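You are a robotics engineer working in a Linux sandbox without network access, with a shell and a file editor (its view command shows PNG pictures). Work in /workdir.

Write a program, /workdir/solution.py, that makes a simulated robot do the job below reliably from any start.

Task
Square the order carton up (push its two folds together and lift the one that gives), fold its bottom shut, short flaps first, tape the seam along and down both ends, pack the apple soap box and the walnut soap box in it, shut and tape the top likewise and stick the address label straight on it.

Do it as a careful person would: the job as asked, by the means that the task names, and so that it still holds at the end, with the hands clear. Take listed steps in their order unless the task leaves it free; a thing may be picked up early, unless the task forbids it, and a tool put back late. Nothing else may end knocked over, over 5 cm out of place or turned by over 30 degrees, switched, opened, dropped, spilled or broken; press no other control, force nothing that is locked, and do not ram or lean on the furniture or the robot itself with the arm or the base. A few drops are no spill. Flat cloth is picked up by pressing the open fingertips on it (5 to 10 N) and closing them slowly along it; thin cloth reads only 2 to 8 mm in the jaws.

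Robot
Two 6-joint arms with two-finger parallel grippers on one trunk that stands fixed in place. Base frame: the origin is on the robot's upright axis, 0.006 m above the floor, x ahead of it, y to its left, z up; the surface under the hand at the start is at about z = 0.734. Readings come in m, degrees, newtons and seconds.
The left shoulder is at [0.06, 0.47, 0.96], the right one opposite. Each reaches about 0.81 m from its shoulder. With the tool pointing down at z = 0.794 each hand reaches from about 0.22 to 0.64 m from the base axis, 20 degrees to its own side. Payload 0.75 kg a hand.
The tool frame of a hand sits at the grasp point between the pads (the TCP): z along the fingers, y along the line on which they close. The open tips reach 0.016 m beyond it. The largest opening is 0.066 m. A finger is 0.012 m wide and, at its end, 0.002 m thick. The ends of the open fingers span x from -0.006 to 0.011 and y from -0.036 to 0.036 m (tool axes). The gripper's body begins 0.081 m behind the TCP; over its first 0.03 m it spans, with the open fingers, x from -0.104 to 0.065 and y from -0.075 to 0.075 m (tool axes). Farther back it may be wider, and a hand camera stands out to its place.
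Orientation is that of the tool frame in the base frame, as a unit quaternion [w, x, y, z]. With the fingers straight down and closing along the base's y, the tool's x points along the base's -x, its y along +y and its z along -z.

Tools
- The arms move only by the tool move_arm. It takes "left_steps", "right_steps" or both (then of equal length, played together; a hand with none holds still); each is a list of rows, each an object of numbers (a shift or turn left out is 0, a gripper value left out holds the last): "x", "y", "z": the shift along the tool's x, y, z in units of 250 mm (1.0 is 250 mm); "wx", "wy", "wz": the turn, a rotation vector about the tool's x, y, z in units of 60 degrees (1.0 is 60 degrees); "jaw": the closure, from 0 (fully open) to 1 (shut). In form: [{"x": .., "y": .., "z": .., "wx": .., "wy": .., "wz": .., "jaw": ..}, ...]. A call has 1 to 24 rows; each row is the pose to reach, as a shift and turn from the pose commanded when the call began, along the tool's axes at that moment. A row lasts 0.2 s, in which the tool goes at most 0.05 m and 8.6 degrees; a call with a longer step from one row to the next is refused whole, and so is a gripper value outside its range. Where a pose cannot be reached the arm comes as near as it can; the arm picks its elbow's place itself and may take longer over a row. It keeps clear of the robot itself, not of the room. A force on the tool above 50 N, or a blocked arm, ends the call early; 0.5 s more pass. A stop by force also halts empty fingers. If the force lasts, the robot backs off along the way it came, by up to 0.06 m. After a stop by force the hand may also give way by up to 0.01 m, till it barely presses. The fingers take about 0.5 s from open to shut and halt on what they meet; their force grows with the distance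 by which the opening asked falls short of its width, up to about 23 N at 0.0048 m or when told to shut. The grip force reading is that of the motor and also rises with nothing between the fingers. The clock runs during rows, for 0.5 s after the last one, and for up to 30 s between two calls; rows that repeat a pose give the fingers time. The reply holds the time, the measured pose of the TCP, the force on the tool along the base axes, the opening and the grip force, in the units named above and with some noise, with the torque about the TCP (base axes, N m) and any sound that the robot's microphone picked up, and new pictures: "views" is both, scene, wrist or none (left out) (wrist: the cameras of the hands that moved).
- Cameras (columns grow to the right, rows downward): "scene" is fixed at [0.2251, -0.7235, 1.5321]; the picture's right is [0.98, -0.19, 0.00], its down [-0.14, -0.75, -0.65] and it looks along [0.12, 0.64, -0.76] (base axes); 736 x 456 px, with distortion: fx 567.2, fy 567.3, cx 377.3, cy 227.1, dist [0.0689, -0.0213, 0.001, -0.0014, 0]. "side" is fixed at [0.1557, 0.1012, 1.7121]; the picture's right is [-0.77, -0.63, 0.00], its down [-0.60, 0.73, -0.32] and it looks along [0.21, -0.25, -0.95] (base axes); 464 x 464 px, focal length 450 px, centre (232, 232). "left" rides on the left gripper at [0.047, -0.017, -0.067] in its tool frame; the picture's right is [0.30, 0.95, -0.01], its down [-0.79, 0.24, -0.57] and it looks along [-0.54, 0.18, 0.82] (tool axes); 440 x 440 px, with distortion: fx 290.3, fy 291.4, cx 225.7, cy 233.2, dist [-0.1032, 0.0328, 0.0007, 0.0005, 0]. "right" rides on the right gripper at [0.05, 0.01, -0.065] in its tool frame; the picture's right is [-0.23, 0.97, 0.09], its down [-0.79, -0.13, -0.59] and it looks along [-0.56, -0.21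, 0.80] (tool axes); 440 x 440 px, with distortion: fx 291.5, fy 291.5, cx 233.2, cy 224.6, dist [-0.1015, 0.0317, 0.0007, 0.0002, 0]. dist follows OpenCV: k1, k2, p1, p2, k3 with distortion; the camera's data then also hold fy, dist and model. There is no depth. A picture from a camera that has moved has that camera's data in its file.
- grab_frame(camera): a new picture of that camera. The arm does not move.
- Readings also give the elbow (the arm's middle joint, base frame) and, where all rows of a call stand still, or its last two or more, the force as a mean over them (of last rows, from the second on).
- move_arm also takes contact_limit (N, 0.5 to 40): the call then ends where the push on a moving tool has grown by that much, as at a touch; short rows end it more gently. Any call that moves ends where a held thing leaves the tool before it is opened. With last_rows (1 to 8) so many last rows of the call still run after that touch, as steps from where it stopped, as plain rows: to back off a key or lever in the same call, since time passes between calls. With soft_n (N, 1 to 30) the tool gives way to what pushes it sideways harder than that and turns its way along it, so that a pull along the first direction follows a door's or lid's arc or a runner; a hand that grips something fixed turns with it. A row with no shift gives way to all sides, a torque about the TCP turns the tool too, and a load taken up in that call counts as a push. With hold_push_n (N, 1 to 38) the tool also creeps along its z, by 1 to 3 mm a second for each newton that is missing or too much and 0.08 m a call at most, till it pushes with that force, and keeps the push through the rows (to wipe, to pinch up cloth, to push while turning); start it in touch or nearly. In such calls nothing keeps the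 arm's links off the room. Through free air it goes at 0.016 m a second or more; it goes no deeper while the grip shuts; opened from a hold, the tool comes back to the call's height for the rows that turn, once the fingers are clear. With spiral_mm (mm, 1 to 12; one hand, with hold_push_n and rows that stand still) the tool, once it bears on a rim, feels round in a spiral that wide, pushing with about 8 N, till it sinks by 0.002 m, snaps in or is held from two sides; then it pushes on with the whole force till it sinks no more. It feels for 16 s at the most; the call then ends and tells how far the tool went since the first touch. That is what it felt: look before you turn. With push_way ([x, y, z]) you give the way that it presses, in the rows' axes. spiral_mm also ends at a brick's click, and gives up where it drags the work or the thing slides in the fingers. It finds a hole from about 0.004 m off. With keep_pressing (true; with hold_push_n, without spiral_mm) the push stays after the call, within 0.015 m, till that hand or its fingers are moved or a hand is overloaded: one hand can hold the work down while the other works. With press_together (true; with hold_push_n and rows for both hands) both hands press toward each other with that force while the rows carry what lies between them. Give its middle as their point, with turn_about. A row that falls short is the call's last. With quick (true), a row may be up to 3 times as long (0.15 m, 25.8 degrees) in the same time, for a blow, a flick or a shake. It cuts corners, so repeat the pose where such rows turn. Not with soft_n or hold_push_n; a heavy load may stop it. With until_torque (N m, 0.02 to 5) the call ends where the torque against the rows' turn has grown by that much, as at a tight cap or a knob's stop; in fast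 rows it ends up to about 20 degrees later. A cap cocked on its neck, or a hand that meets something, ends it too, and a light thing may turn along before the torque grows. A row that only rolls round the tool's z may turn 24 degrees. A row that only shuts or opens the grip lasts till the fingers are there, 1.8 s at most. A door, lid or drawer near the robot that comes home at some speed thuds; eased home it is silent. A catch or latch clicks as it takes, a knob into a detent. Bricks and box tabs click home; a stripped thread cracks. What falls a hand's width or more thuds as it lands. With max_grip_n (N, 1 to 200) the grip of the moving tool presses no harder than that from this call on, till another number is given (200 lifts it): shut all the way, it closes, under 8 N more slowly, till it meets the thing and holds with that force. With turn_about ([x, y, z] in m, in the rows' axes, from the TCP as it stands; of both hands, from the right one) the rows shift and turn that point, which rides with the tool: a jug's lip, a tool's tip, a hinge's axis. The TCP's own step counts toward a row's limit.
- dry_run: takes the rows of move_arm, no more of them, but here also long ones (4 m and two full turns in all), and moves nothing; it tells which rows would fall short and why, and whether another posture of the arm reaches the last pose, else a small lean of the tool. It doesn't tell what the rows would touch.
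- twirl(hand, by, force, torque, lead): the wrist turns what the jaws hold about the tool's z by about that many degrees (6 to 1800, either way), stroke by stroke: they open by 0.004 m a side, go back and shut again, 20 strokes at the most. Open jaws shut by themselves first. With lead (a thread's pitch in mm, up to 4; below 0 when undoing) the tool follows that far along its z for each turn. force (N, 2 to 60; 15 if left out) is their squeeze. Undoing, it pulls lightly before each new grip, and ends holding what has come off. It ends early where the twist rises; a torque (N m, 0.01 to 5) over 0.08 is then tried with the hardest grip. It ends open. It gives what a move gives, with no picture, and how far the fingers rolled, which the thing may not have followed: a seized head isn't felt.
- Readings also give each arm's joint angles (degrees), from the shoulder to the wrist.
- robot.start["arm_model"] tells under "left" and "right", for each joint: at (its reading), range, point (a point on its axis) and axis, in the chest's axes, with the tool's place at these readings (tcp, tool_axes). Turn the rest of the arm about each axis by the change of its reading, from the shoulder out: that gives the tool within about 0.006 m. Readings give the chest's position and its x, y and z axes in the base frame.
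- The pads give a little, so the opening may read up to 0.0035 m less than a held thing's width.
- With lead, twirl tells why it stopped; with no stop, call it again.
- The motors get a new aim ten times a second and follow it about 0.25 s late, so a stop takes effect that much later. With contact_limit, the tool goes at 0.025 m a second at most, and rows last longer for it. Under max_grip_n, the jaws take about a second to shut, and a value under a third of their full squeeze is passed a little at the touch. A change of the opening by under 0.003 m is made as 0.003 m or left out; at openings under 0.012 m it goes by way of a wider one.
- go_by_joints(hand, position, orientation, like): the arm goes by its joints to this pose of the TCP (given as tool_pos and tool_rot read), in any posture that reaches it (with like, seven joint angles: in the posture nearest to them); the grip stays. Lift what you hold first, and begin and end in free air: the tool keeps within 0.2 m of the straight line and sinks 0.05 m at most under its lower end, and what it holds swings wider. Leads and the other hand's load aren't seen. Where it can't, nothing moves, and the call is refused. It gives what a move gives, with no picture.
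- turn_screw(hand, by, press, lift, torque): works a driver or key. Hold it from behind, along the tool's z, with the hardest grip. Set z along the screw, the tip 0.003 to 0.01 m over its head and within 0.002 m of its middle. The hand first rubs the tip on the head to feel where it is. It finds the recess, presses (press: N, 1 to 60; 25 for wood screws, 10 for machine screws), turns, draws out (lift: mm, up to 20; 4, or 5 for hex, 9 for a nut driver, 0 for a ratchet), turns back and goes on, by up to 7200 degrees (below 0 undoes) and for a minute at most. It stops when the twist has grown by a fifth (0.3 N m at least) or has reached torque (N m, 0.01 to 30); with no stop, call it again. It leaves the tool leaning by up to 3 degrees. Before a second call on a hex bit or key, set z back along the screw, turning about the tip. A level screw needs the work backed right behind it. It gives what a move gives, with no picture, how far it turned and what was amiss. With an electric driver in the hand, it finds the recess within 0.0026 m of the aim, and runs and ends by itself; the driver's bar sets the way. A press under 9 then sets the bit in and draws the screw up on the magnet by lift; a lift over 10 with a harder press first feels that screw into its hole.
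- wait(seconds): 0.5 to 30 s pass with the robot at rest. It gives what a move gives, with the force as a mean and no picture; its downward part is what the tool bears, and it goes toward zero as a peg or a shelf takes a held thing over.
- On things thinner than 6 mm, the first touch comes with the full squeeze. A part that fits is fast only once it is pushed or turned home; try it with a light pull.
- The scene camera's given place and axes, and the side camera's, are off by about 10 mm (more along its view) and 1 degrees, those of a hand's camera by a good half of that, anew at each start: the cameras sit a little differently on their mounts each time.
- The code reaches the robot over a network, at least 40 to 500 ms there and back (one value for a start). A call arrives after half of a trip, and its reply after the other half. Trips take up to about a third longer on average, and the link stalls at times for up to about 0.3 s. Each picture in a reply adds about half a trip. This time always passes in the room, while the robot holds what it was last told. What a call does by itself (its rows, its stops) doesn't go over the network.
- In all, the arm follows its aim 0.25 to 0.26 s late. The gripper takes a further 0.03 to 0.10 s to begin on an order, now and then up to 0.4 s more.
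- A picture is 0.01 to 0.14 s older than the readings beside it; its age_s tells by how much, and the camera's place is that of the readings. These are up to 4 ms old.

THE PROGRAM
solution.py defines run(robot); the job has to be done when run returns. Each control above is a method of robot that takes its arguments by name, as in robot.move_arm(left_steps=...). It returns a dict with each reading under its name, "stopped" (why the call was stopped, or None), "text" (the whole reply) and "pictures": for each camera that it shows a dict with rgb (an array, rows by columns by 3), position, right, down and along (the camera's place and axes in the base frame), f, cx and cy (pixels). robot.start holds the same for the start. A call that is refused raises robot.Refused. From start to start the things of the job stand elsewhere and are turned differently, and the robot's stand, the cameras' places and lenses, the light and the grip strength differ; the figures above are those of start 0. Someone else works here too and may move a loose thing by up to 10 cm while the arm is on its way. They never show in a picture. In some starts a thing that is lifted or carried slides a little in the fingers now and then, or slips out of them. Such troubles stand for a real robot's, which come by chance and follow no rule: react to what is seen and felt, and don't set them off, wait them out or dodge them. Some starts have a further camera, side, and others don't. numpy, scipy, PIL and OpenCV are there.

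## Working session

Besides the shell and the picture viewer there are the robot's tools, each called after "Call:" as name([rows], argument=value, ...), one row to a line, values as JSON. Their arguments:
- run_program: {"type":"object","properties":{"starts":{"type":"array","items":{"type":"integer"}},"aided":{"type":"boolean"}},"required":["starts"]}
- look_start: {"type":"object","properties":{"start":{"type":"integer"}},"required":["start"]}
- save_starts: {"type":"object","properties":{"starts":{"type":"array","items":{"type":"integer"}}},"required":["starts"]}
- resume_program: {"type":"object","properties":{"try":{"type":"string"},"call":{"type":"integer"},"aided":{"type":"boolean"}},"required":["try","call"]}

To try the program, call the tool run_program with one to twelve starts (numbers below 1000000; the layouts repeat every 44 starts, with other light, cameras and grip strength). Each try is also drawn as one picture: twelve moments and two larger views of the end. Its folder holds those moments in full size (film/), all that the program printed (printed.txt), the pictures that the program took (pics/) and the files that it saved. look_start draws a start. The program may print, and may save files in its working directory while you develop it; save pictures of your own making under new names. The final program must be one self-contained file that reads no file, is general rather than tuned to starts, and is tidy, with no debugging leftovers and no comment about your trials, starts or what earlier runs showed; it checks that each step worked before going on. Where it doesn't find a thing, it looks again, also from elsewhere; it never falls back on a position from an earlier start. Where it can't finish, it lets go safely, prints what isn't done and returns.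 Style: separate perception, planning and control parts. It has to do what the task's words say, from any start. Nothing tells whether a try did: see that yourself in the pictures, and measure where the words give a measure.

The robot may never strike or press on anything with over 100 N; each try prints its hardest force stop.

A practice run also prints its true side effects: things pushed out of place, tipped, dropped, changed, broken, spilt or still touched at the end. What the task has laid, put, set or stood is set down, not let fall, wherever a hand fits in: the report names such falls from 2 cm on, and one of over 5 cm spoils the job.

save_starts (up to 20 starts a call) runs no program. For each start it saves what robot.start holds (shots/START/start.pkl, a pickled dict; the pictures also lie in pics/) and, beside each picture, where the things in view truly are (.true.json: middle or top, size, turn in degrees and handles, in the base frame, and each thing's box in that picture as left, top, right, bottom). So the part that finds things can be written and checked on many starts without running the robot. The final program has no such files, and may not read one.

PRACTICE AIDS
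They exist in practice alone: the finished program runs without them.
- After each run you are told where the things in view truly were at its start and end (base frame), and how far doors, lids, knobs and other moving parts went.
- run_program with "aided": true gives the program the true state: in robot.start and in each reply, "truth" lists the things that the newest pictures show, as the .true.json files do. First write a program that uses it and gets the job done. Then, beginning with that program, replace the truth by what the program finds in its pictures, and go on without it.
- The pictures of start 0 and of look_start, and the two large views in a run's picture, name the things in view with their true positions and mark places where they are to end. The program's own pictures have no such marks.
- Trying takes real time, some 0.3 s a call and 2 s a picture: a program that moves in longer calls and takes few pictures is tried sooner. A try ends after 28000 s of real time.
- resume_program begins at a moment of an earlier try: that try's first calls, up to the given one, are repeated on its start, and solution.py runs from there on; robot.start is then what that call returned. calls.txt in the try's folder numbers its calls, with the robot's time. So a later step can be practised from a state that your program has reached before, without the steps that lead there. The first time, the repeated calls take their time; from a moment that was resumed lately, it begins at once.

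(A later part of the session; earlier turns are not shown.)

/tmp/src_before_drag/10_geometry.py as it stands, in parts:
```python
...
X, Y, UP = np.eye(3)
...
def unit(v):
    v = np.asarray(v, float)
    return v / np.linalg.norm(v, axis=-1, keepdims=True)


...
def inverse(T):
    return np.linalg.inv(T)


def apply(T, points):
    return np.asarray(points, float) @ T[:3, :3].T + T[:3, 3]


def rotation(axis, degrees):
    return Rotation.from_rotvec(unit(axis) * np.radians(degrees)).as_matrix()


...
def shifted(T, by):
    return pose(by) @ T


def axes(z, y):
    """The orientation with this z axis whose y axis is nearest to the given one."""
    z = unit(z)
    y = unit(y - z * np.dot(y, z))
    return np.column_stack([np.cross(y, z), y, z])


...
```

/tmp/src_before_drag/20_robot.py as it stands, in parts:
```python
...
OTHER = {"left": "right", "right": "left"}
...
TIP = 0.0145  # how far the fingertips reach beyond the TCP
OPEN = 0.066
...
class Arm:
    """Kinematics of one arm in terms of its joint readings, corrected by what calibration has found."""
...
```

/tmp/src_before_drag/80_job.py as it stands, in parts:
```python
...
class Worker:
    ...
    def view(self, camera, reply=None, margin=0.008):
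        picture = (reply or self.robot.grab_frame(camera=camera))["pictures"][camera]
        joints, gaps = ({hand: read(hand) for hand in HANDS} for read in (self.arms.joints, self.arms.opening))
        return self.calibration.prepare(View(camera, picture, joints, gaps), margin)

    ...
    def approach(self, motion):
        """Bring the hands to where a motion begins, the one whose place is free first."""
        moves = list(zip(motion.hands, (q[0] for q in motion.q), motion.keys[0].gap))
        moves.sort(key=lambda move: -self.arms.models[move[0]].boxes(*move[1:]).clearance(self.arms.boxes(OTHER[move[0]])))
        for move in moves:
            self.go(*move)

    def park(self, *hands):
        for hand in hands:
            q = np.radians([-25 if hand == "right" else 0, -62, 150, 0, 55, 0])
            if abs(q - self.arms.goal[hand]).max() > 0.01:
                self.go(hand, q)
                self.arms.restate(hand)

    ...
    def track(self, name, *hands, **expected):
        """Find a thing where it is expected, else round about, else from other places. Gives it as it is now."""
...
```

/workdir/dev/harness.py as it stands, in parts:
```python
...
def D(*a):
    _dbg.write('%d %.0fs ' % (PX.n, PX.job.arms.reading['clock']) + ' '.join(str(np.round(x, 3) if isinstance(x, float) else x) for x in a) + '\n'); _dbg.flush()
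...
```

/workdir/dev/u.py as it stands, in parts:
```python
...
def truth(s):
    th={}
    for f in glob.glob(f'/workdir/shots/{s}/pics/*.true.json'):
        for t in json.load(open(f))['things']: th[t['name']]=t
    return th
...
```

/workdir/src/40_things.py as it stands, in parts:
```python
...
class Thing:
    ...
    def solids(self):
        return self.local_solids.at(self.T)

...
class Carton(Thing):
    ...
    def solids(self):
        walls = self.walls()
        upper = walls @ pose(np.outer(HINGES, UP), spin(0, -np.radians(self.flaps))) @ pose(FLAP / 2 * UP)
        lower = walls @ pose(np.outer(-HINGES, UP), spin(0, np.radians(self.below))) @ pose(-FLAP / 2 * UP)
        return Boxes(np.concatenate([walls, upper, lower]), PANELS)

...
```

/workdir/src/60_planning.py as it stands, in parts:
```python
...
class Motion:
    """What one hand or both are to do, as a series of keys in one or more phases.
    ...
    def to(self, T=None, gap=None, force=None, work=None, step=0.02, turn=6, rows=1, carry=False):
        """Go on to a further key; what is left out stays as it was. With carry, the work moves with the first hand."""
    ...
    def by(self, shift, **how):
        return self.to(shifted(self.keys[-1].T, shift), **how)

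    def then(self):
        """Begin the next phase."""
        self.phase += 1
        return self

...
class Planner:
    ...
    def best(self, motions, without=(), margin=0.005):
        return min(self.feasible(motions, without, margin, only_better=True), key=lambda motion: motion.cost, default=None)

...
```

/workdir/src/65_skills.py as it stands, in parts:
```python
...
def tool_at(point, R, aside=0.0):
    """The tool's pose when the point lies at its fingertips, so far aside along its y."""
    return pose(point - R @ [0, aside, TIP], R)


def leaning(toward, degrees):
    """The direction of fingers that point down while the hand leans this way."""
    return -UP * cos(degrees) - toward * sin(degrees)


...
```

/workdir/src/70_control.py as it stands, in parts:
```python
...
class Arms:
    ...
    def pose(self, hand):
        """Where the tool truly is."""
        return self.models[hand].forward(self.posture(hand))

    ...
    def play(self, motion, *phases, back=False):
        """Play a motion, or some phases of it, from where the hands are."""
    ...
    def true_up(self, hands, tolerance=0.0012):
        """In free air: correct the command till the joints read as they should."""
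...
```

View /workdir/pics/m.png

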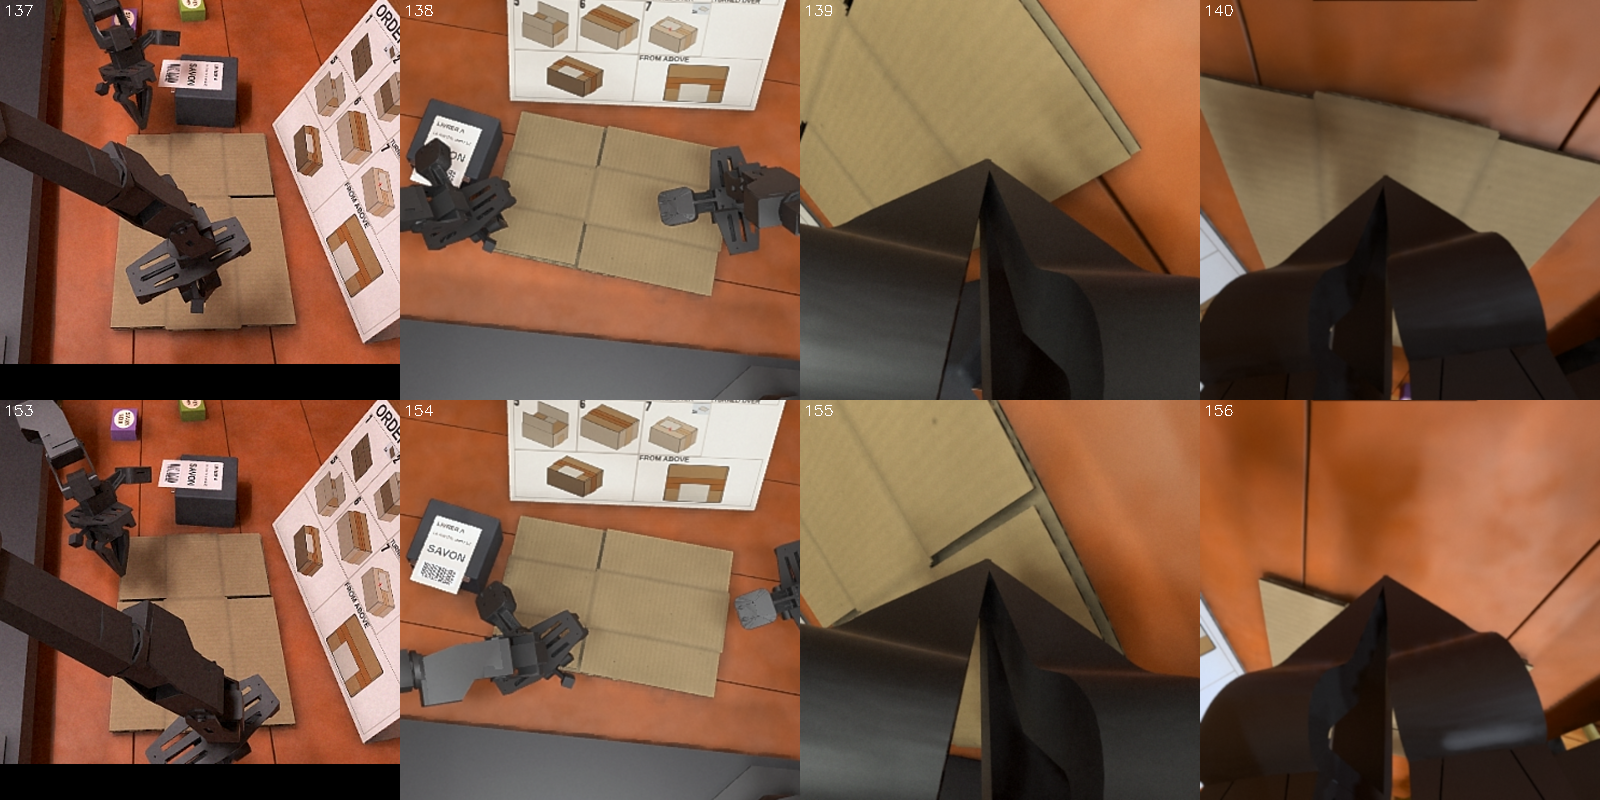

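```bash
cd /workdir && for r in 086_start62 086_start73 086_start74 086_start80 086_start1; do echo == $r; awk '/===== 1 /,/===== 2 /' runs/$r/dbg.txt | cut -c1-150 | grep -A7 -E "move the (carton|.*styles)"; done; echo; cat runs/085_start2/dbg.txt | cut -c1-170 | head -70; ls /tmp/*.py | tail -20
```

```text
== 086_start62
108 219s move the carton {'styles': {'left': (0.85, 0, 10, -1), 'right': (0.85, 0, 10, 1)}} 2.135
114 229s   see carton {'x': 0.278, 'y': -0.127, 'yaw': -72.4, 'table': 0.739} agr [(0.9, 69), (0.86, 145), (0.67, 7), (0.56, 77)] res 1.00 err [-4.  4
123 243s    l [ 0.333 -0.076  0.765] err [-2. -1.  1.] 0deg F [-8.8, 12.0, 15.5] gap 0.0
123 243s    r [ 0.351 -0.389  0.769] err [1. 3. 5.] 1deg F [-1.6, 3.2, 14.7] gap 0.0
125 245s    l [ 0.335 -0.076  0.765] err [-3. -3.  1.] 1deg F [3.8, -11.4, 5.9] gap 0.0
125 245s    r [ 0.35  -0.39   0.769] err [2. 8. 5.] 1deg F [1.9, 8.5, 11.9] gap 0.0
130 248s   see carton {'x': 0.341, 'y': -0.161, 'yaw': -87.4, 'table': 0.739} agr [(0.8, 90), (0.89, 218), (0.9, 7), (0.6, 79)] res 1.00 err [-5.  3. 
130 248s plan [np.float64(1.0160507892720334), np.float64(2.1634151405641253), np.float64(2.738656684810346)] [ 0.36  -0.163] -87.0
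--
135 270s move the carton {'styles': {'left': (0.85, 0, 30, 1), 'right': (0.85, 0, 10, 1)}} 1.321
141 279s   see carton {'x': 0.342, 'y': -0.161, 'yaw': -87.6, 'table': 0.739} agr [(0.81, 107), (0.91, 220), (0.28, 7), (0.58, 78)] res 1.00 err [-4. 
149 291s    l [ 0.351 -0.09   0.763] err [-2.  1.  1.] 0deg F [-7.5, 13.4, 17.1] gap 0.0
149 291s    r [ 0.372 -0.412  0.768] err [2. 1. 4.] 1deg F [-8.1, 1.2, 23.5] gap 0.0
151 293s    l [ 0.354 -0.092  0.763] err [2. 1. 1.] 0deg F [0.3, 0.8, 13.4] gap 0.0
151 293s    r [ 0.372 -0.414  0.768] err [ 8. -1.  4.] 2deg F [6.8, 1.6, 8.7] gap 0.0
156 296s   see carton {'x': 0.362, 'y': -0.18, 'yaw': -87.8, 'table': 0.739} agr [(0.85, 187), (0.9, 209), (0.57, 16), (0.68, 79)] res 1.00 err [-4.  
156 296s plan [np.float64(1.9617945769344298), np.float64(2.806079902578896)] [ 0.362 -0.163] -87.756
== 086_start73
115 254s move the carton {'styles': {'left': (0.85, -0.09, 30, -1), 'right': (0.85, 0, 10, -1)}} 2.749
122 264s   see carton {'x': 0.497, 'y': -0.178, 'yaw': -120.2, 'table': 0.74} agr [(0.85, 165), (0.94, 250), (0.73, 120), (0.41, 7)] res 0.95 err [-5.
131 283s    l [ 0.32  -0.039  0.767] err [1. 1. 3.] 2deg F [6.0, -8.8, 4.4] gap 0.0
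131 283s    r [ 0.436 -0.356  0.769] err [ 6. -2.  3.] 1deg F [-2.3, -0.1, 11.2] gap 0.0
133 286s    l [ 0.318 -0.038  0.766] err [-1.  4.  2.] 1deg F [-4.0, 11.8, 19.5] gap 0.0
133 286s    r [ 0.432 -0.355  0.769] err [ 8. -5.  3.] 1deg F [8.0, -0.9, 3.3] gap 0.0
138 288s   see carton {'x': 0.42, 'y': -0.12, 'yaw': -87.4, 'table': 0.74} agr [(0.83, 162), (0.84, 197), (0.55, 131), (0.87, 11)] res 0.95 err [-6. -
138 288s plan [np.float64(2.323250494090898), np.float64(3.4970131776982374)] [ 0.42  -0.103] -87.443
== 086_start74
75 162s move the walnut {'styles': {'right': (0, 0, 48, 1)}} 2.815
79 167s   see walnut {'x': 0.597, 'y': -0.015, 'yaw': -8.3, 'table': 0.738} agr [(0.73, 22), (0.76, 10), (0.55, 61)] res 0.68 err [-1.  3.  2.] -0.3
89 182s    r [0.449 0.03  0.784] err [0. 1. 6.] 1deg F [4.8, 3.3, 5.5] gap 0.0
91 184s    r [0.447 0.029 0.783] err [-2.  3.  6.] 1deg F [2.1, 4.1, 5.4] gap 0.0
95 186s   see walnut {'x': 0.461, 'y': 0.037, 'yaw': -6.9, 'table': 0.738} agr [(0.75, 50), (0.79, 16), (0.57, 65)] res 0.77 err [-1.  4.  2.] 0.1
97 194s move the walnut {'hand': 'left', 'side': 1, 'lean': 20, 'height': 0.008, 'tilt': 0, 'turn': 0, 'along': 0} 1.804
101 198s   see walnut {'x': 0.464, 'y': 0.035, 'yaw': -7.0, 'table': 0.738} agr [(0.65, 59), (0.71, 7), (0.77, 72)] res 0.68 err [2. 2. 2.] 0.0
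109 212s    l [0.362 0.315 0.768] err [ 2. -0.  1.] 0deg F [0.0, 1.0, 4.9] gap 0.054
--
116 221s move the carton {'styles': {'left': (0.85, -0.09, 30, 1), 'right': (0.85, 0, 10, 1)}} 1.634
122 231s   see carton {'x': 0.489, 'y': -0.143, 'yaw': -100.4, 'table': 0.738} agr [(0.81, 166), (0.86, 139), (0.82, 35), (0.63, 64)] res 0.93 err [1.
131 244s    l [ 0.316 -0.035  0.764] err [-4.  3.  2.] 0deg F [5.9, -5.5, 3.3] gap 0.0
131 244s    r [ 0.43  -0.351  0.767] err [-0.  2.  4.] 0deg F [6.7, 2.0, 7.4] gap 0.0
133 246s    l [ 0.319 -0.039  0.763] err [-9.  2.  2.] 1deg F [-8.0, 17.3, 23.6] gap 0.0
133 246s    r [ 0.43  -0.356  0.766] err [-0. -1.  3.] 1deg F [-1.0, -2.1, 9.7] gap 0.0
138 248s   see carton {'x': 0.419, 'y': -0.121, 'yaw': -87.0, 'table': 0.738} agr [(0.87, 144), (0.79, 144), (0.49, 34), (0.45, 73)] res 0.92
138 248s plan [np.float64(2.2822825864148033), np.float64(3.2966374569547146)] [ 0.419 -0.104] -86.999
== 086_start80
== 086_start1

122 218s -- 0.066 0 0 x.up 0.0 ['8/29', '16/28', '33/31', '17/19']
134 233s -- 0 0 0 x.up 0.0 ['15/30', '21/28', '14/12', '3/2']
146 248s -- 0 0 15 x.up 0.0 ['16/29', '23/27', '12/11', '1/2']
146 248s -- none 0 0 30
158 264s -- 0 0 45 x.up -0.0 ['16/28', '24/27', '9/11', '1/3']
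158 264s -- none 0.066 1 30
170 282s -- 0.066 1 -20 x.up 0.3 ['11/34', '17/32', '19/24', '16/22']
/tmp/a.py
/tmp/e.py
/tmp/pre.py
/tmp/side.py
/tmp/t.py
/tmp/x.py
/tmp/x1.py
/tmp/x2.py
/tmp/x3.py
```

```bash
cd /workdir && ls -lt /tmp/*.py dev/*.py | head -12; grep -l "x.up" /tmp/*.py dev/*.py; cat $(grep -l "x.up" /tmp/*.py dev/*.py | head -1); cat build.sh; cat dev/harness.py; ls runs | grep -E "^04[5-7]"
```

```text
-rw-r--r-- 1 agent agent  1259 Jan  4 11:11 dev/mock_more.py
-rw-r--r-- 1 agent agent  1240 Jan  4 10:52 /tmp/x3.py
-rw-r--r-- 1 agent agent  1452 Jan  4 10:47 /tmp/x2.py
-rw-r--r-- 1 agent agent  1861 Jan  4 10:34 /tmp/x1.py
-rw-r--r-- 1 agent agent  3535 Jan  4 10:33 dev/lib.py
-rw-r--r-- 1 agent agent  6295 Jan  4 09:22 dev/harness.py
-rw-r--r-- 1 agent agent  4076 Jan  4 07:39 dev/why.py
-rw-r--r-- 1 agent agent  1904 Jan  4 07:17 dev/mock.py
-rw-r--r-- 1 agent agent   276 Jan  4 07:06 /tmp/pre.py
-rw-r--r-- 1 agent agent  1540 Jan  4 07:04 dev/calt.py
-rw-r--r-- 1 agent agent  1131 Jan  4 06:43 dev/plan.py
-rw-r--r-- 1 agent agent  1870 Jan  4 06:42 dev/mockbot.py
/tmp/x3.py
def experiment(self):
    self.park(*HANDS)
    def where():
        self.view('scene'); return np.array(PX.truth['order carton']['centre'])
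    for gap,ax,lean in ((OPEN,0,0),(0,0,0),(0,0,15),(0,0,30),(0,0,45),(OPEN,1,30),(OPEN,1,-20)):
        c=self.things['carton']; p=apply(c.T,(0.13,0.02,0.011)); tw=unit((Arm('right').shoulder-p)*[1,1,0]); side=np.cross(tw,UP)
        ms=[]
        for roll in (1,-1):
            T=tool_at(p+ax*.004*UP,axes(leaning(tw,lean),roll*(side if ax else tw)))
            m=Motion('right',shifted(T,.03*UP),gap,c.solids()).to(T,step=.01).to(force=-7*UP,rows=4)
            for d in (tw,-tw,side,-side):
                m.then().to(force=-7*UP+3*d,rows=2).by(.03*d,step=.006)
            m.then().to(force=0,rows=3).by(.04*UP); ms.append(m)
        m=self.planner.best(ms,['carton'])
        if not m: D('-- none',gap,ax,lean); continue
        self.approach(m); self.arms.play(m,0); a=where(); t=self.arms.pose('right')[:3,3]; o=[]
        for k in range(1,5):
            self.arms.play(m,k); b=where(); t2=self.arms.pose('right')[:3,3]; o.append('%.0f/%.0f'%(np.linalg.norm(b-a)*1e3,np.linalg.norm(t2-t)*1e3)); a,t=b,t2
        self.arms.play(m,5); D('--',gap,ax,lean,'x.up %.1f'%m.keys[0].T[0][2,0],o)
#!/bin/bash
# build.sh final | build.sh [LAST step count] [RESUME ck path] [experiment file]
cd /workdir
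if [ "$1" = final ]; then cat src/*.py | grep -v '#D$' > solution.py; else
cat src/*.py dev/harness.py dev/why.py > solution.py
echo "LAST = ${1:-99}; RESUME = '/workdir/${2}'" >> solution.py
[ -n "$3" ] && cat "$3" >> solution.py
[ -n "$2" ] && python -c "
import pickle,sys
exec(open('/workdir/solution.py').read())
for f in sorted(glob.glob(RESUME.replace('@','*'))): n,k,j=pickle.load(open(f,'rb')); print(f.split('/')[-2],'resume at call',n,'step',k,'clock',j.arms.reading['clock'])"
fi
python -m py_compile solution.py && wc -l solution.py


# ---- dev harness ----
import pickle, sys, types, traceback, time, glob, os
np.set_printoptions(precision=3, suppress=True, linewidth=200)
_m = types.ModuleType('sol'); sys.modules['sol'] = _m
for _k, _v in list(globals().items()):
    if isinstance(_v, type) and _v.__module__ == Worker.__module__ or _k == 'Worker': setattr(_m, _k, _v)
for _v in list(vars(_m).values()):
    if isinstance(_v, type): _v.__module__ = 'sol'
class Proxy:
    def __init__(s, r): s.r = r; s.start = r.start; s.Refused = r.Refused; s.n = 0; s.truth = {}; s.fresh = set(); s.note(r.start); s.job = None; s.log = open('log.pkl', 'wb'); s.nv = 0
    def note(s, r):
        for t in r.get('truth') or []: n = t['name'].replace('order carton ', ''); s.truth[n] = t; s.fresh.add(n)
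    def __getattr__(s, name):
        def call(**k):
            s.n += 1; r = getattr(s.r, name)(**k)
            if name != 'grab_frame': s.fresh = set()
            s.note(r); a = s.job.arms
            if name == 'grab_frame':
                c = k['camera']; pic = dict(r['pictures'][c]); pic['rgb'] = cv2.imencode('.png', pic['rgb'], [cv2.IMWRITE_PNG_COMPRESSION, 1])[1]
                e = dict(n=s.n, cam=c, pic=pic, truth=r.get('truth'), read={k: v for k, v in a.reading.items() if k not in ('pictures', 'text', 'truth')}, force=dict(a.force), things={n: (type(t).__name__, vars(t)) for n, t in s.job.things.items()}, cal=s.job.calibration.x, seats=getattr(s.job.calibration, 'seats', None), cams=s.job.calibration.cameras)
            else:
                e = dict(n=s.n, call=name, read={k: v for k, v in r.items() if k not in ('pictures', 'truth')}, hands=[h for h in HANDS if h + '_steps' in k])
                if r.get('stopped') or r.get('heard'): D('!', r.get('stopped') or '', r.get('heard') or '')
            pickle.dump(e, s.log); s.log.flush()
            return r
        return call
_dbg = None
def D(*a):
    _dbg.write('%d %.0fs ' % (PX.n, PX.job.arms.reading['clock']) + ' '.join(str(np.round(x, 3) if isinstance(x, float) else x) for x in a) + '\n'); _dbg.flush()
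def TR(tag=''):
    T = PX.truth; S = sorted(PX.fresh)
    D('  >>', tag, ' '.join(''.join(w[0] for w in n.replace('back', 'K').split()) + '=%.0f' % T[n]['now'] for n in S if abs(T[n].get('now', 0)) > 2 and n not in ('back wall', 'right wall')), *[(n[:8], T[n]['centre'], T[n].get('yaw'), T[n].get('tilt')) for n in SHOW if n in S])
def ST(*hands):
    a = PX.job.arms
    for h in hands or HANDS: D('  ', h[0], a.pose(h)[:3, 3], 'err', ((a.pose(h) - a.target(h))[:3, 3] * 1e3).round(), '%.0fdeg' % effort(a.pose(h), a.target(h), 9, 1), 'F', a.reading[h + '_wrist_force'], 'gap', a.opening(h))
def DRAW(tag, views, *things):
    ims = []
    for v in views:
        im = v.rgb.copy(); im[~v.clear, 2] = im[~v.clear, 2] // 2 + 70; P = np.vstack([t.outline().points[v.sees(t.outline(), t.solids())] for t in things]); u = v.project(P)
        lo, hi = np.clip(u.min(0) - 25, 0, v.size - 60).astype(int), np.clip(u.max(0) + 25, 60, v.size).astype(int); sc = 500 / (hi - lo).max()
        im = cv2.warpAffine(im, np.array([[sc, 0, -sc * lo[0]], [0, sc, -sc * lo[1]]]), (500, 500), flags=cv2.INTER_CUBIC)
        for p in (u - lo) * sc:
            if abs(p).max() < 3000: cv2.circle(im, tuple((p * 8).astype(int)), 7, (0, 255, 0), -1, cv2.LINE_AA, 3)
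        cv2.putText(im, '%d %s' % (PX.n, tag), (3, 15), 0, .5, (255, 255, 255)); ims.append(im)
    cv2.imwrite('d%03d_%s.jpg' % (PX.n, tag), np.hstack(ims)[:, :, ::-1])
TRUE = {'carton': 'order carton', 'feeder': 'label feeder', 'gun': 'red tape gun', 'apple': 'apple soap box', 'walnut': 'walnut soap box', 'label': 'address label'}
def CMP(name, t, views):
    g = PX.truth.get(TRUE.get(name)); o = ''
    if g and (TRUE[name] in PX.fresh or name == 'feeder'):
        C = t.solids().T[[0, 2], :3, 3] if name == 'carton' else [t.place + UP * g['size'][2] / 2]
        o = ('err', min(((c - g['centre']) * 1e3 for c in C), key=np.linalg.norm).round(), '%.1f' % wrap(t.yaw - g['yaw'], 180))
    D('  see', name, {k: round(float(v), 3 if k in 'xytable' else 1) for k, v in vars(t).items() if np.isscalar(v)}, 'agr', [(round(float(a), 2), int(n)) for a, n in (agreement(t, [v]) for v in views)], 'res %.2f' % resemblance(t, views), *o); DRAW(name, views, t)
def CK(tag):
    j = PX.job; keep = j.robot; j.robot = j.arms.robot = None; views = vars(j).pop('views', None)
    pickle.dump((PX.n, STEP[0], j), open('ck_%s.pkl' % tag, 'wb')); j.robot = j.arms.robot = keep; D('CK', tag)
    if views is not None: j.views = views
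SHOW = ['order carton']; STEP = [0]; TRIES = 3
def run(robot):
    global PX, _dbg
    PX = Proxy(robot); _dbg = open('dbg.txt', 'w'); first = 0; t0 = time.process_time()
    if robot.start['clock'] > 0:
        PX.n, first, job = pickle.load(open(RESUME.replace('@', os.getcwd().split('_start')[-1]), 'rb')); job.robot = job.arms.robot = PX
        assert abs(job.arms.reading['clock'] - robot.start['clock']) < 40, (job.arms.reading['clock'], robot.start['clock'])
        if 'left_tool_pos' in robot.start: job.arms.reading = robot.start
    else: job = Job(PX)
    PX.job = job; STEP[0] = first
    try:
        for k, (words, step) in list(enumerate(job.steps()))[first:LAST]:
            STEP[0] = k; D('=====', k, words)
            for attempt in range(TRIES):
                try:
                    if attempt: job.recover(); CK('%dr%d' % (k, attempt))
                    step(); break
                except (Trouble, robot.Refused) as e:
                    if attempt == TRIES - 1: raise
                    D('TROUBLE', repr(e), [l.name for l in traceback.extract_tb(e.__traceback__)][1:]); print('step', k, repr(e)[:100]); job.look(); TR()
            STEP[0] = k + 1; CK(str(k + 1))
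        if 'experiment' in globals(): experiment(job)
    except Exception as e:
        D(traceback.format_exc()); print('FAILED in step', STEP[0], repr(e)[:150])
    print('clock %.0f calls %d cpu %.0f' % (job.arms.reading['clock'], PX.n, time.process_time() - t0))
def STEPWISE(job, motion, *phases, every=1, cams=('scene',)):
    keys = [k for k in motion.keys if k.phase in phases or not phases]
    for i in range(0, len(keys), every):
        m = copy.copy(motion); m.keys = keys[i:i + every]; job.arms.play(m); ST(*motion.hands); [job.view(c) for c in cams]; TR()
045_start12
046_start12
047_start12
```

```bash
cd /workdir && cat src/60_planning.py
```

```text
# ======================================================================================
# Planning: motions, the choice among them, and ways through free air
# ======================================================================================

JOINT_COST = np.array([1.0, 1.0, 1.0, 0.6, 0.7, 0.6])
ROOM_WALLS = Boxes.spanning((0.82, 1, -1.2, 1, 0.5, 2), (-0.5, 1, 0.6, 0.8, 0.5, 2))


def headroom(q):
    """How many degrees the joints are from their limits and the arm from full stretch."""
    room = np.minimum((q - LIMITS[:, 0]).min(-1), (LIMITS[:, 1] - q).min(-1))
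    return np.nan_to_num(np.minimum(np.degrees(room), np.degrees(q[..., 2]) - 24), nan=-99)


class Motion:
    """What one hand or both are to do, as a series of keys in one or more phases.

    A key holds, for each hand, its pose T, its opening and the force with which it pushes; the pace at which the key
    is approached (step and turn for a row, least number of rows); and work, the thing that is handled, as boxes.
    """

    def __init__(self, hands, T, gap, work=Boxes(), force=0.0, cost=0.0):
        self.hands = (hands,) if isinstance(hands, str) else tuple(hands)
        self.keys, self.phase, self.cost, self.breadth = [], 0, cost, 0.0
        self.q, self.make, self.choice, self.grip, self.load, self.around = None, None, None, None, {}, Boxes()
        self.to(T, gap, force, work)

    def to(self, T=None, gap=None, force=None, work=None, step=0.02, turn=6, rows=1, carry=False):
        """Go on to a further key; what is left out stays as it was. With carry, the work moves with the first hand."""
        count, last = len(self.hands), self.keys[-1] if self.keys else None
        T = last.T if T is None else np.reshape(T, (count, 4, 4))
        gap = last.gap if gap is None else np.broadcast_to(gap, count)
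        force = last.force if force is None else np.broadcast_to(force, (count, 3))
        work = last.work if work is None else work
        way = steps(last.T, T, 0.04, 20) if last else [T]
        for part, poses in zip(np.arange(1, len(way) + 1) / len(way), way):
            self.keys.append(SimpleNamespace(
                T=poses, gap=gap, force=force if part == 1 else last.force + part * (force - last.force), phase=self.phase,
                work=work.at(poses[0] @ inverse(last.T[0])) if carry else work, step=step, turn=turn, rows=rows))
        return self

    def by(self, shift, **how):
        return self.to(shifted(self.keys[-1].T, shift), **how)

    def then(self):
        """Begin the next phase."""
        self.phase += 1
        return self

    def end_of(self, phase):
        """A motion that goes straight to where this phase ends."""
        other = copy.copy(self)
        other.keys = [key for key in self.keys if key.phase == phase][-1:]
        return other

    def series(self, name):
        return np.array([getattr(key, name) for key in self.keys])

    def gaps(self):
        """The openings, which are no narrower than what is held."""
        return np.maximum(self.series("gap"), self.breadth)

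    def work(self):
        return Boxes(np.array([key.work.T for key in self.keys]), self.keys[0].work.half)


def alternatives(make, *things, **choices):
    """The motions that make gives for these things, for every combination of the choices."""
    for values in product(*choices.values()):
        choice = dict(zip(choices, values))
        motion = make(*things, **choice)
        if motion:
            motion.make, motion.choice = make, choice
            yield motion


def only(choice):
    """A choice that has been made, in the form of choices."""
    return {name: [value] for name, value in choice.items()}


def path_over(nodes, free):
    """A free path from the first posture to the second by way of the others, whose links are checked only when needed."""
    def line(i, j):
        return np.linspace(nodes[i], nodes[j], int(np.degrees(np.linalg.norm(nodes[j] - nodes[i])) / 3) + 2)

    @lru_cache(None)
    def linked(i, j):
        return free(line(i, j)).all()

    cost = (((nodes[:, None] - nodes) * JOINT_COST) ** 2).sum(2) + 0.01
    for _ in range(150):
        onward, way = shortest_path(cost, "D", indices=1, return_predecessors=True)[1], [0]
        if onward[0] < 0:
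            break
        while way[-1] != 1 and linked(way[-1], onward[way[-1]]):
            way.append(onward[way[-1]])
        if way[-1] == 1:
            path, i = [nodes[:1]], 0
            while i != 1:
                j = next(j for j in way[::-1] if linked(i, j))
                path, i = path + [line(i, j)[1:]], j
            return np.vstack(path)
        cost[way[-1], onward[way[-1]]] = cost[onward[way[-1]], way[-1]] = np.inf
    return None


class Planner:
    """Chooses among motions, and finds ways to them, that keep the arms clear of the room, the things and each other."""

    def __init__(self, arms, things):
        self.arms, self.things = arms, things
        self.random = np.random.default_rng(0)
        self.table_edge = None

    def on_table(self, points):
        """How far all the points lie inside the table's edge."""
        return apply(inverse(self.table_edge), points)[..., 0].min()

    def furniture(self, without=()):
        return sum((thing.solids() for name, thing in self.things.items() if name not in without), STAND + ROOM_WALLS)

    def obstacles(self, moving, without=()):
        table = Boxes.spanning((0, 1, -1.2, 1, 0.5, self.things["carton"].table))
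        return sum((self.arms.boxes(hand) for hand in HANDS if hand not in (*moving, *without)), self.furniture(without) + table)

    def postures(self, motion):
        """Choose how each wrist is bent. Gives the cost of that, which is infinite where the arm can't follow."""
        T, total = motion.series("T"), 0.0
        motion.q = []
        for k, hand in enumerate(motion.hands):
            both = [self.arms.models[hand].backward(T[:, k], flipped) for flipped in (False, True)]
            costs = [np.inf, np.inf]
            for flipped, q in enumerate(both):
                room, jump = headroom(q).min(), abs(np.diff(q, axis=0)).max(initial=0)
                if room > 3 and jump < 0.9:
                    travel = np.linalg.norm((q[0] - self.arms.goal[hand]) * JOINT_COST)
                    costs[flipped] = 0.05 * max(15 - room, 0) + max(jump - 0.5, 0) + 0.15 * travel
            flipped = int(costs[1] < costs[0])
            motion.q.append(both[flipped])
            total += min(costs)
        return total

    def tightness(self, motion, obstacles, furniture, margin):
        """The cost of the narrow places on a motion, which is infinite where it would hit something."""
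        gaps, count = motion.gaps(), len(motion.hands)
        work, load = motion.work(), {**self.arms.load, **motion.load}
        whole, bodies = ([self.arms.models[hand].boxes(motion.q[k], gaps[:, k], tips, load[hand] if tips or not len(work.half) else Boxes())
                          for k, hand in enumerate(motion.hands)] for tips in (True, False))
        room = min(min(bodies[k].clearance(obstacles).min(), whole[k].clearance(furniture + motion.around).min()) for k in range(count))
        if count == 2 and room > margin:
            room = min(room, whole[0].clearance(whole[1]).min() - 0.005)
        if room < margin:
            return np.inf
        near = min(body.clearance(work, 0.02).min() for body in bodies)
        swept = work.clearance(furniture, 0.03)
        if near < 0 or swept.min() < min(0.008, swept[0] - 0.002):
            return np.inf
        return 40 * max(margin + 0.025 - room, 0) + 60 * max(0.012 - near, 0) + 40 * (0.03 - swept.min())

    def feasible(self, motions, without=(), margin=0.005, only_better=False):
        """The motions that can be done, with their costs completed; the things named don't count as obstacles."""
        obstacles = {hands: self.obstacles(hands, without) for hands in (HANDS[:1], HANDS[1:], HANDS)}
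        furniture, best = self.furniture(without), np.inf
        for motion in sorted(motions, key=lambda motion: motion.cost):
            if motion.cost < best:
                motion.cost += self.postures(motion)
            if motion.cost < best:
                motion.cost += self.tightness(motion, obstacles[motion.hands], furniture, margin)
            if motion.cost < best:
                best = motion.cost if only_better else best
                yield motion

    def options(self, name, thing, make, **choices):
        """The alternatives of a motion. Where each hand has its styles, only the best of either hand are paired."""
        if isinstance(choices.get("styles", [{}])[0], dict):
            yield from alternatives(make, thing, **choices)
            return
        styles = choices.pop("styles")
        for values in product(*choices.values()):
            choice, best = {key: [value] for key, value in zip(choices, values)}, []
            for hand in HANDS:
                alone = alternatives(make, thing, styles=[{hand: style} for style in styles] * all(best), **choice)
                best.append([motion.choice["styles"] for motion in sorted(self.feasible(alone, (name, *HANDS)), key=lambda m: m.cost)[:4]])
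            yield from alternatives(make, thing, styles=[{**left, **right} for left, right in product(*best)], **choice)

    def best(self, motions, without=(), margin=0.005):
        return min(self.feasible(motions, without, margin, only_better=True), key=lambda motion: motion.cost, default=None)

    def best_on(self, name, thing, margin=0.005, **skill):
        """The best motion on a thing, if there is one, given that a hand that isn't needed is out of the way."""
        return self.best(self.options(name, thing, **skill), (name, *HANDS), margin)

    def choose(self, purpose, motions, without=(), margin=0.005):
        motion = self.best(motions, without, margin)
        if not motion:
            raise Trouble("no way to " + purpose)
        return motion

    def swept(self, motion, work=True):
        """The space that arms and work take up, key by key."""
        arms = zip(motion.hands, motion.q, motion.gaps().T)
        return sum((self.arms.models[hand].boxes(q, gap, load=motion.load.get(hand, Boxes())) for hand, q, gap in arms),
                   motion.work() if work else Boxes())

    def given(self, **things):
        """A planner for which these things are there, or are so."""
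        other = copy.copy(self)
        other.things = dict(self.things, **things)
        return other

    def without(self, *names):
        other = copy.copy(self)
        other.things = {name: thing for name, thing in self.things.items() if name not in names}
        return other

    def keeping_clear(self, zone):
        """A planner that also avoids a swept space."""
        boxes = Boxes(zone.T.reshape(-1, 4, 4), np.tile(zone.half, (len(zone.T), 1)))
        return self.given(zone=Thing(0, 0, 0, 0).changed(local_solids=boxes))

    def route(self, hand, goal, gap):
        """A path in joint space: straight if that is free, else over a random road map, with less margin if need be."""
        model, obstacles = self.arms.models[hand], self.obstacles([hand])
        ends = np.array([self.arms.goal[hand], goal])

        def room(q):
            return model.boxes(q, gap, load=self.arms.load[hand]).clearance(obstacles)

        def free(q):
            away = np.linalg.norm((q[:, None] - ends) * JOINT_COST, axis=2)
            return room(q) >= np.minimum(margin, (room_at_ends - 0.003 + margin * away).min(1))

        room_at_ends = room(ends)
        for count, margin in ((0, 0.035), (200, 0.035), (500, 0.025), (800, 0.015)):
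            along = np.clip(self.random.uniform(-0.5, 1.5, (count, 1)) + self.random.normal(0, 0.2, (count, 6)), 0, 1)
            aside = self.random.normal([0, -0.6, -0.1, 0, 0, 0], [0.5, 0.3, 0.35, 0.4, 0.5, 0.3], (count, 6)) * (0.8 + count / 700)
            lifts = pose(self.random.normal(UP, 0.5, (count // 6, 3)) * self.random.uniform(0.02, 0.3, (count // 6, 1)))
            nodes = np.vstack([ends[0] + (goal - ends[0]) * along + self.random.uniform(0, 1, (count, 1)) * aside,
                               *(model.backward(lifts @ model.forward(q), q[4] < -model.offsets[4]) for q in ends)])
            nodes = np.vstack([ends, nodes[headroom(nodes) > 4]])
            path = path_over(nodes[free(nodes)], free)
            if path is not None:
                return path
        raise Trouble(f"no free way for the {hand} arm")

    def retreat(self, hand):
        """A short, straight motion that gains the hand as much room as it can."""
        T, model = self.arms.target(hand), self.arms.models[hand]
        ways = unit([-T[:3, 2], *product((-1, 0, 1), (-1, 0, 1), (0.2, 1, 3))])
        q = model.backward(shifted(T, np.multiply.outer((0.01, 0.03, 0.06), ways)), self.arms.flipped(hand))
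        room = model.boxes(np.nan_to_num(q), self.arms.opening(hand), load=self.arms.load[hand]).clearance(self.obstacles([hand]))
        gains = np.where(headroom(q) > 0, room, -1).sum(0) + 0.005 * ways[:, 2]
        return self.arms.here(hand).by(0.06 * ways[gains.argmax()], step=0.008)

    def viewpoints(self, hand, mount, target, distances, slant=0.5, count=150, way=-UP):
        """Poses from which the hand's camera looks at the target, past its fingers and roughly this way."""
        for _ in range(count):
            sight = unit(self.random.normal(0, slant, 3) * [1, 1, 0] + way)
            camera = pose(target - sight * self.random.uniform(*distances), axes(sight, heading(self.random.uniform(0, 360))))
            yield Motion(hand, camera @ pose(R=spin(0, -0.15)) @ inverse(mount), OPEN, cost=0.6 * np.linalg.norm(sight - way) / slant)
```

```bash
cd /workdir && cat > /tmp/x4.py <<'EOF'
def experiment(self):
    def where():
        self.view('scene'); t=PX.truth['order carton']; return pose(t['centre'],rotation(UP,t['yaw'])), np.array(PX.truth.get('left bottom flap',t)['centre'])
    for hand,spot,gap,ax,lean,F in (('left',(-.04,-.09),0,0,30,8),('left',(-.04,0),0,0,30,8),('left',(-.04,-.09),0,0,15,8),('left',(-.04,-.09),.02,0,30,8),('right',(.2,0),0,0,10,8),('right',(.2,0),0,0,30,8),('right',(.2,0),OPEN,0,0,8)):
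        self.park(OTHER[hand]); self.track('carton')
        c=self.things['carton']; p=apply(c.T,(*spot,0.008)); tw=unit((Arm(hand).shoulder-p)*[1,1,0]); side=np.cross(tw,UP)
        ms=[]
        for roll in (1,-1):
            T=tool_at(p,axes(leaning(tw,lean),roll*tw),roll*gap/2*(lean>0))
            m=Motion(hand,shifted(T,.03*UP),gap,c.solids()).then().to(T,step=.01).to(force=-F*UP,rows=4)
            for d in (-tw,tw,side,-side):
                m.then().to(force=-F*UP+2*d,rows=2).by(.025*d,step=.006)
            m.then().to(force=0,rows=3).by(.04*UP); ms.append(m)
        m=self.planner.best(ms,['carton'],0)
        if not m: D('-- none',hand,spot,gap,ax,lean); continue
        self.approach(m); self.arms.true_up([hand]); self.arms.play(m,1); a,a2=where(); t=apply(self.arms.pose(hand),TIP*UP); o=[]
        for k in range(2,6):
            self.arms.play(m,k); b,b2=where(); t2=apply(self.arms.pose(hand),TIP*UP); o.append('%.0f(%.0f)/%.0f z%.0f F%.0f'%(np.linalg.norm(apply(b@inverse(a),t)-t)*1e3,np.linalg.norm(b2-a2)*1e3,np.linalg.norm(t2-t)*1e3,(t2[2]-c.table)*1e3,self.arms.reading[hand+'_wrist_force'][2])); a,t,a2=b,t2,b2
        self.arms.play(m,6); D('--',hand,spot,gap,ax,lean,o)
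EOF
./build.sh 0 runs/086_start44/ck_2.pkl /tmp/x4.py
```

```text
086_start44 resume at call 286 step 2 clock 684.0
2752 solution.py
```

Call:
resume_program(try="086_start44", call=286, aided=true)

```text
start 44: the program ran to its end; ended at 802 s after 88 calls; force stops 0; side effects: none; picture: runs/087_start44/film.png
truly, at the start (base frame, m): order carton middle [0.43, -0.149, 0.736], turned -96.0 degrees; apple soap box middle [0.237, 0.041, 0.749], turned -89.0 degrees; order carton inside top [0.386, -0.144, 0.813], turned -96.0 degrees; walnut soap box middle [0.324, 0.032, 0.749], turned -99.0 degrees; address label middle [0.444, 0.044, 0.81], turned -102.0 degrees; order carton front bottom flap middle [0.342, -0.139, 0.736], turned to 0.0 degrees (shut 90.0, open 0.0); order carton left bottom flap middle [0.349, -0.105, 0.743], turned to 0.0 degrees (shut 90.0, open 0.0); order carton back bottom flap middle [0.325, -0.288, 0.745], turned to 0.0 degrees (shut 90.0, open 0.0); order carton left wall middle [0.434, -0.114, 0.743], turned to 2.0 degrees (shut 90.0, open 0.0); order carton back wall middle [0.413, -0.298, 0.745], turned to 178.0 degrees (shut 90.0, open 0.0); order carton right bottom flap middle [0.325, -0.323, 0.739], turned to -0.0 degrees (shut 90.0, open 0.0); order carton right wall middle [0.409, -0.333, 0.739], turned to 2.0 degrees (shut 90.0, open 0.0); order carton front top flap middle [0.518, -0.159, 0.736], turned to 0.0 degrees (shut 90.0, open 0.0); order carton left top flap middle [0.518, -0.124, 0.743], turned to 0.0 degrees (shut 90.0, open 0.0); order carton back top flap middle [0.501, -0.308, 0.745], turned to 0.0 degrees (shut 90.0, open 0.0); label feeder middle [0.47, 0.039, 0.772],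 turned -102.0 degrees
truly, at the end (base frame, m): order carton middle [0.412, -0.165, 0.736], turned -93.0 degrees; apple soap box middle [0.485, 0.353, 0.749], turned -91.0 degrees; order carton inside top [0.368, -0.162, 0.813], turned -93.0 degrees; walnut soap box middle [0.331, 0.299, 0.749], turned -97.0 degrees; address label middle [0.444, 0.044, 0.81], turned -102.0 degrees; order carton right wall middle [0.401, -0.35, 0.739], turned to 2.0 degrees (shut 90.0, open 0.0); order carton back wall middle [0.403, -0.314, 0.745], turned to 178.0 degrees (shut 90.0, open 0.0); order carton right bottom flap middle [0.317, -0.344, 0.739], turned to 0.0 degrees (shut 90.0, open 0.0); order carton right top flap middle [0.486, -0.354, 0.739], turned to 0.0 degrees (shut 90.0, open 0.0); order carton back bottom flap middle [0.315, -0.309, 0.745], turned to 0.0 degrees (shut 90.0, open 0.0); order carton back top flap middle [0.492, -0.319, 0.745], turned to 0.4 degrees (shut 90.0, open 0.0); order carton front bottom flap middle [0.323, -0.16, 0.736], turned to -0.0 degrees (shut 90.0, open 0.0); order carton front top flap middle [0.501, -0.17, 0.736], turned to 0.0 degrees (shut 90.0, open 0.0); order carton left wall middle [0.414, -0.13, 0.743], turned to 2.0 degrees (shut 90.0, open 0.0); order carton left bottom flap middle [0.329, -0.125, 0.742], turned to 0.4 degrees (shut 90.0, open 0.0); order carton left top flap middle [0.499, -0.135, 0.743], turned to 0.0 degrees (shut 90.0, open 0.0)
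truly, parts that move: order carton front bottom flap turns from 90 (shut) to 0 (open) degrees: 0 at the start, 0 to 0 on the way, -0 at the end; order carton left bottom flap turns from 90 (shut) to 0 (open) degrees: 0 at the start, 0 to 0.5 on the way, 0.4 at the end; order carton back bottom flap turns from 90 (shut) to 0 (open) degrees: 0 at the start, 0 to 0 on the way, 0 at the end; order carton left wall turns from 90 (shut) to 0 (open) degrees: 2 at the start, 2 to 2 on the way, 2 at the end; order carton back wall turns from 90 (shut) to 0 (open) degrees: 178 at the start, 178 to 178 on the way, 178 at the end; order carton right bottom flap turns from 90 (shut) to 0 (open) degrees: -0 at the start, -0 to -0 on the way, 0 at the end; order carton right wall turns from 90 (shut) to 0 (open) degrees: 2 at the start, 2 to 2 on the way, 2 at the end; order carton front top flap turns from 90 (shut) to 0 (open) degrees: 0 at the start, 0 to 0 on the way, 0 at the end
clock 802 calls 374 cpu 5
```

```bash
cd /workdir && grep -E "\-\-|Trace|Error" runs/087_start44/dbg.txt | cut -c1-200
```

```text
303 710s -- left (-0.04, -0.09) 0 0 30 ['1(1)/24 z14 F18', '0(1)/26 z16 F8', '4(3)/21 z14 F7', '1(1)/7 z15 F7']
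305 710s -- none left (-0.04, 0) 0 0 30
307 710s -- none left (-0.04, -0.09) 0 0 15
323 732s -- left (-0.04, -0.09) 0.02 0 30 ['0(0)/23 z20 F17', '0(0)/26 z20 F7', '2(1)/16 z20 F10', '0(0)/3 z19 F9']
342 762s -- right (0.2, 0) 0 0 10 ['1(0)/24 z12 F26', '4(0)/22 z13 F11', '1(1)/16 z13 F14', '1(1)/13 z13 F11']
359 783s -- right (0.2, 0) 0 0 30 ['0(0)/23 z13 F24', '0(0)/21 z14 F12', '0(0)/15 z14 F18', '0(0)/10 z13 F11']
374 802s -- right (0.2, 0) 0.066 0 0 ['0(0)/23 z12 F28', '0(0)/22 z13 F11', '0(0)/18 z13 F16', '1(0)/13 z13 F11']
grep: warning: stray \ before -
```

```bash
cd /workdir && cat > /tmp/x4.py <<'EOF'
def experiment(self):
    def where():
        self.view('scene'); t=PX.truth['order carton']; return pose(t['centre'],rotation(UP,t['yaw'])), np.array(PX.truth.get('back wall',t)['centre'])
    hand='right'
    for spot,gap,lean,F in (((.2,0,.013),0,10,0),((.2,0,.013),0,10,2),((.2,0,.013),0,10,4),((.2,0,.013),0,45,4),((.15,-.117,.011),.02,14,5),((.15,-.12,.011),.012,25,5),((.15,-.11,.011),.036,8,5)):
        self.park(OTHER[hand]); self.track('carton')
        c=self.things['carton']; p=apply(c.T,spot); tw=unit((Arm(hand).shoulder-p)*[1,1,0]) if not gap else -c.T[:3,1]; side=np.cross(tw,UP)
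        ms=[]
        for roll in (1,-1):
            T=tool_at(p,axes(leaning(tw,lean),roll*tw),-roll*gap/2*(lean>0))
            m=Motion(hand,shifted(T,.03*UP),gap,c.solids()).then().to(T,step=.01).to(force=-F*UP,rows=4)
            for d in (tw,-tw,side,-side):
                m.then().to(force=-F*UP+1*d,rows=2).by(.025*d,step=.006)
            m.then().to(force=0,rows=3).by(.04*UP); ms.append(m)
        m=self.planner.best(ms,['carton'],0)
        if not m: D('-- none',hand,spot,gap,lean); continue
        self.approach(m); self.arms.true_up([hand]); self.arms.play(m,1); a,a2=where(); t=apply(self.arms.pose(hand),TIP*UP); o=[]
        for k in range(2,6):
            self.arms.play(m,k); b,b2=where(); self.view(hand); t2=apply(self.arms.pose(hand),TIP*UP); o.append('%.0f(%.0f)/%.0f z%.0f F%.0f'%(np.linalg.norm(apply(b@inverse(a),t)-t)*1e3,np.linalg.norm(b2-a2)*1e3,np.linalg.norm(t2-t)*1e3,(t2[2]-c.table)*1e3,self.arms.reading[hand+'_wrist_force'][2])); a,t,a2=b,t2,b2
        self.arms.play(m,6); D('--',spot,gap,lean,F,o)
EOF
./build.sh 0 runs/086_start44/ck_2.pkl /tmp/x4.py
```

```text
086_start44 resume at call 286 step 2 clock 684.0
2753 solution.py
```

Call:
resume_program(try="086_start44", call=286, aided=true)

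```text
start 44: the program ran to its end; ended at 783 s after 90 calls; force stops 0; side effects: none; picture: runs/088_start44/film.png
truly, at the start (base frame, m): order carton middle [0.43, -0.149, 0.736], turned -96.0 degrees; apple soap box middle [0.237, 0.041, 0.749], turned -89.0 degrees; order carton inside top [0.386, -0.144, 0.813], turned -96.0 degrees; walnut soap box middle [0.324, 0.032, 0.749], turned -99.0 degrees; address label middle [0.444, 0.044, 0.81], turned -102.0 degrees; order carton front bottom flap middle [0.342, -0.139, 0.736], turned to 0.0 degrees (shut 90.0, open 0.0); order carton left bottom flap middle [0.349, -0.105, 0.743], turned to 0.0 degrees (shut 90.0, open 0.0); order carton back bottom flap middle [0.325, -0.288, 0.745], turned to 0.0 degrees (shut 90.0, open 0.0); order carton left wall middle [0.434, -0.114, 0.743], turned to 2.0 degrees (shut 90.0, open 0.0); order carton back wall middle [0.413, -0.298, 0.745], turned to 178.0 degrees (shut 90.0, open 0.0); order carton right bottom flap middle [0.325, -0.323, 0.739], turned to -0.0 degrees (shut 90.0, open 0.0); order carton right wall middle [0.409, -0.333, 0.739], turned to 2.0 degrees (shut 90.0, open 0.0); order carton front top flap middle [0.518, -0.159, 0.736], turned to 0.0 degrees (shut 90.0, open 0.0); order carton left top flap middle [0.518, -0.124, 0.743], turned to 0.0 degrees (shut 90.0, open 0.0); order carton back top flap middle [0.501, -0.308, 0.745], turned to 0.0 degrees (shut 90.0, open 0.0); label feeder middle [0.47, 0.039, 0.772], turned -102.0 degrees
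truly, at the end (base frame, m): order carton middle [0.409, -0.16, 0.736], turned -92.0 degrees; apple soap box middle [0.485, 0.353, 0.749], turned -91.0 degrees; order carton inside top [0.365, -0.158, 0.813], turned -92.0 degrees; walnut soap box middle [0.331, 0.299, 0.749], turned -97.0 degrees; address label middle [0.444, 0.044, 0.81], turned -102.0 degrees; order carton right wall middle [0.402, -0.345, 0.739], turned to 2.0 degrees (shut 90.0, open 0.0); order carton back wall middle [0.404, -0.31, 0.745], turned to 178.0 degrees (shut 90.0, open 0.0); order carton right bottom flap middle [0.317, -0.342, 0.739], turned to 0.0 degrees (shut 90.0, open 0.0); order carton back bottom flap middle [0.315, -0.307, 0.745], turned to 0.0 degrees (shut 90.0, open 0.0); order carton right top flap middle [0.487, -0.348, 0.739], turned to 0.0 degrees (shut 90.0, open 0.0); order carton back top flap middle [0.492, -0.313, 0.745], turned to 0.0 degrees (shut 90.0, open 0.0); order carton front bottom flap middle [0.32, -0.157, 0.736], turned to -0.0 degrees (shut 90.0, open 0.0); order carton front top flap middle [0.498, -0.163, 0.736], turned to 0.0 degrees (shut 90.0, open 0.0); order carton left wall middle [0.41, -0.125, 0.743], turned to 2.0 degrees (shut 90.0, open 0.0); order carton left bottom flap middle [0.326, -0.122, 0.742], turned to 0.4 degrees (shut 90.0, open 0.0); order carton left top flap middle [0.495, -0.128, 0.743], turned to 0.0 degrees (shut 90.0, open 0.0)
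truly, parts that move: order carton front bottom flap turns from 90 (shut) to 0 (open) degrees: 0 at the start, 0 to 0 on the way, -0 at the end; order carton left bottom flap turns from 90 (shut) to 0 (open) degrees: 0 at the start, 0 to 0.4 on the way, 0.4 at the end; order carton back bottom flap turns from 90 (shut) to 0 (open) degrees: 0 at the start, 0 to 0 on the way, 0 at the end; order carton left wall turns from 90 (shut) to 0 (open) degrees: 2 at the start, 2 to 2 on the way, 2 at the end; order carton back wall turns from 90 (shut) to 0 (open) degrees: 178 at the start, 178 to 178 on the way, 178 at the end; order carton right bottom flap turns from 90 (shut) to 0 (open) degrees: -0 at the start, -0 to -0 on the way, 0 at the end; order carton right wall turns from 90 (shut) to 0 (open) degrees: 2 at the start, 2 to 2 on the way, 2 at the end; order carton front top flap turns from 90 (shut) to 0 (open) degrees: 0 at the start, 0 to 0 on the way, 0 at the end
clock 780 calls 376 cpu 5
```

```bash
cd /workdir && grep -E " -- |Trace|Error" runs/088_start44/dbg.txt | cut -c1-200
```

```text
307 713s -- (0.2, 0, 0.013) 0 10 0 ['4(4)/26 z13 F-4', '3(4)/26 z13 F2', '2(2)/23 z13 F4', '1(0)/24 z13 F0']
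328 735s -- (0.2, 0, 0.013) 0 10 2 ['4(3)/27 z12 F-3', '5(4)/27 z13 F2', '3(2)/25 z13 F5', '2(1)/25 z12 F-2']
349 756s -- (0.2, 0, 0.013) 0 10 4 ['5(4)/26 z12 F0', '3(1)/24 z12 F7', '1(1)/21 z13 F8', '0(0)/23 z12 F2']
370 780s -- (0.2, 0, 0.013) 0 45 4 ['1(1)/21 z13 F5', '0(0)/19 z12 F9', '1(1)/17 z13 F13', '1(1)/14 z13 F5']
372 780s -- none right (0.15, -0.117, 0.011) 0.02 14
374 780s -- none right (0.15, -0.12, 0.011) 0.012 25
376 780s -- none right (0.15, -0.11, 0.011) 0.036 8
```

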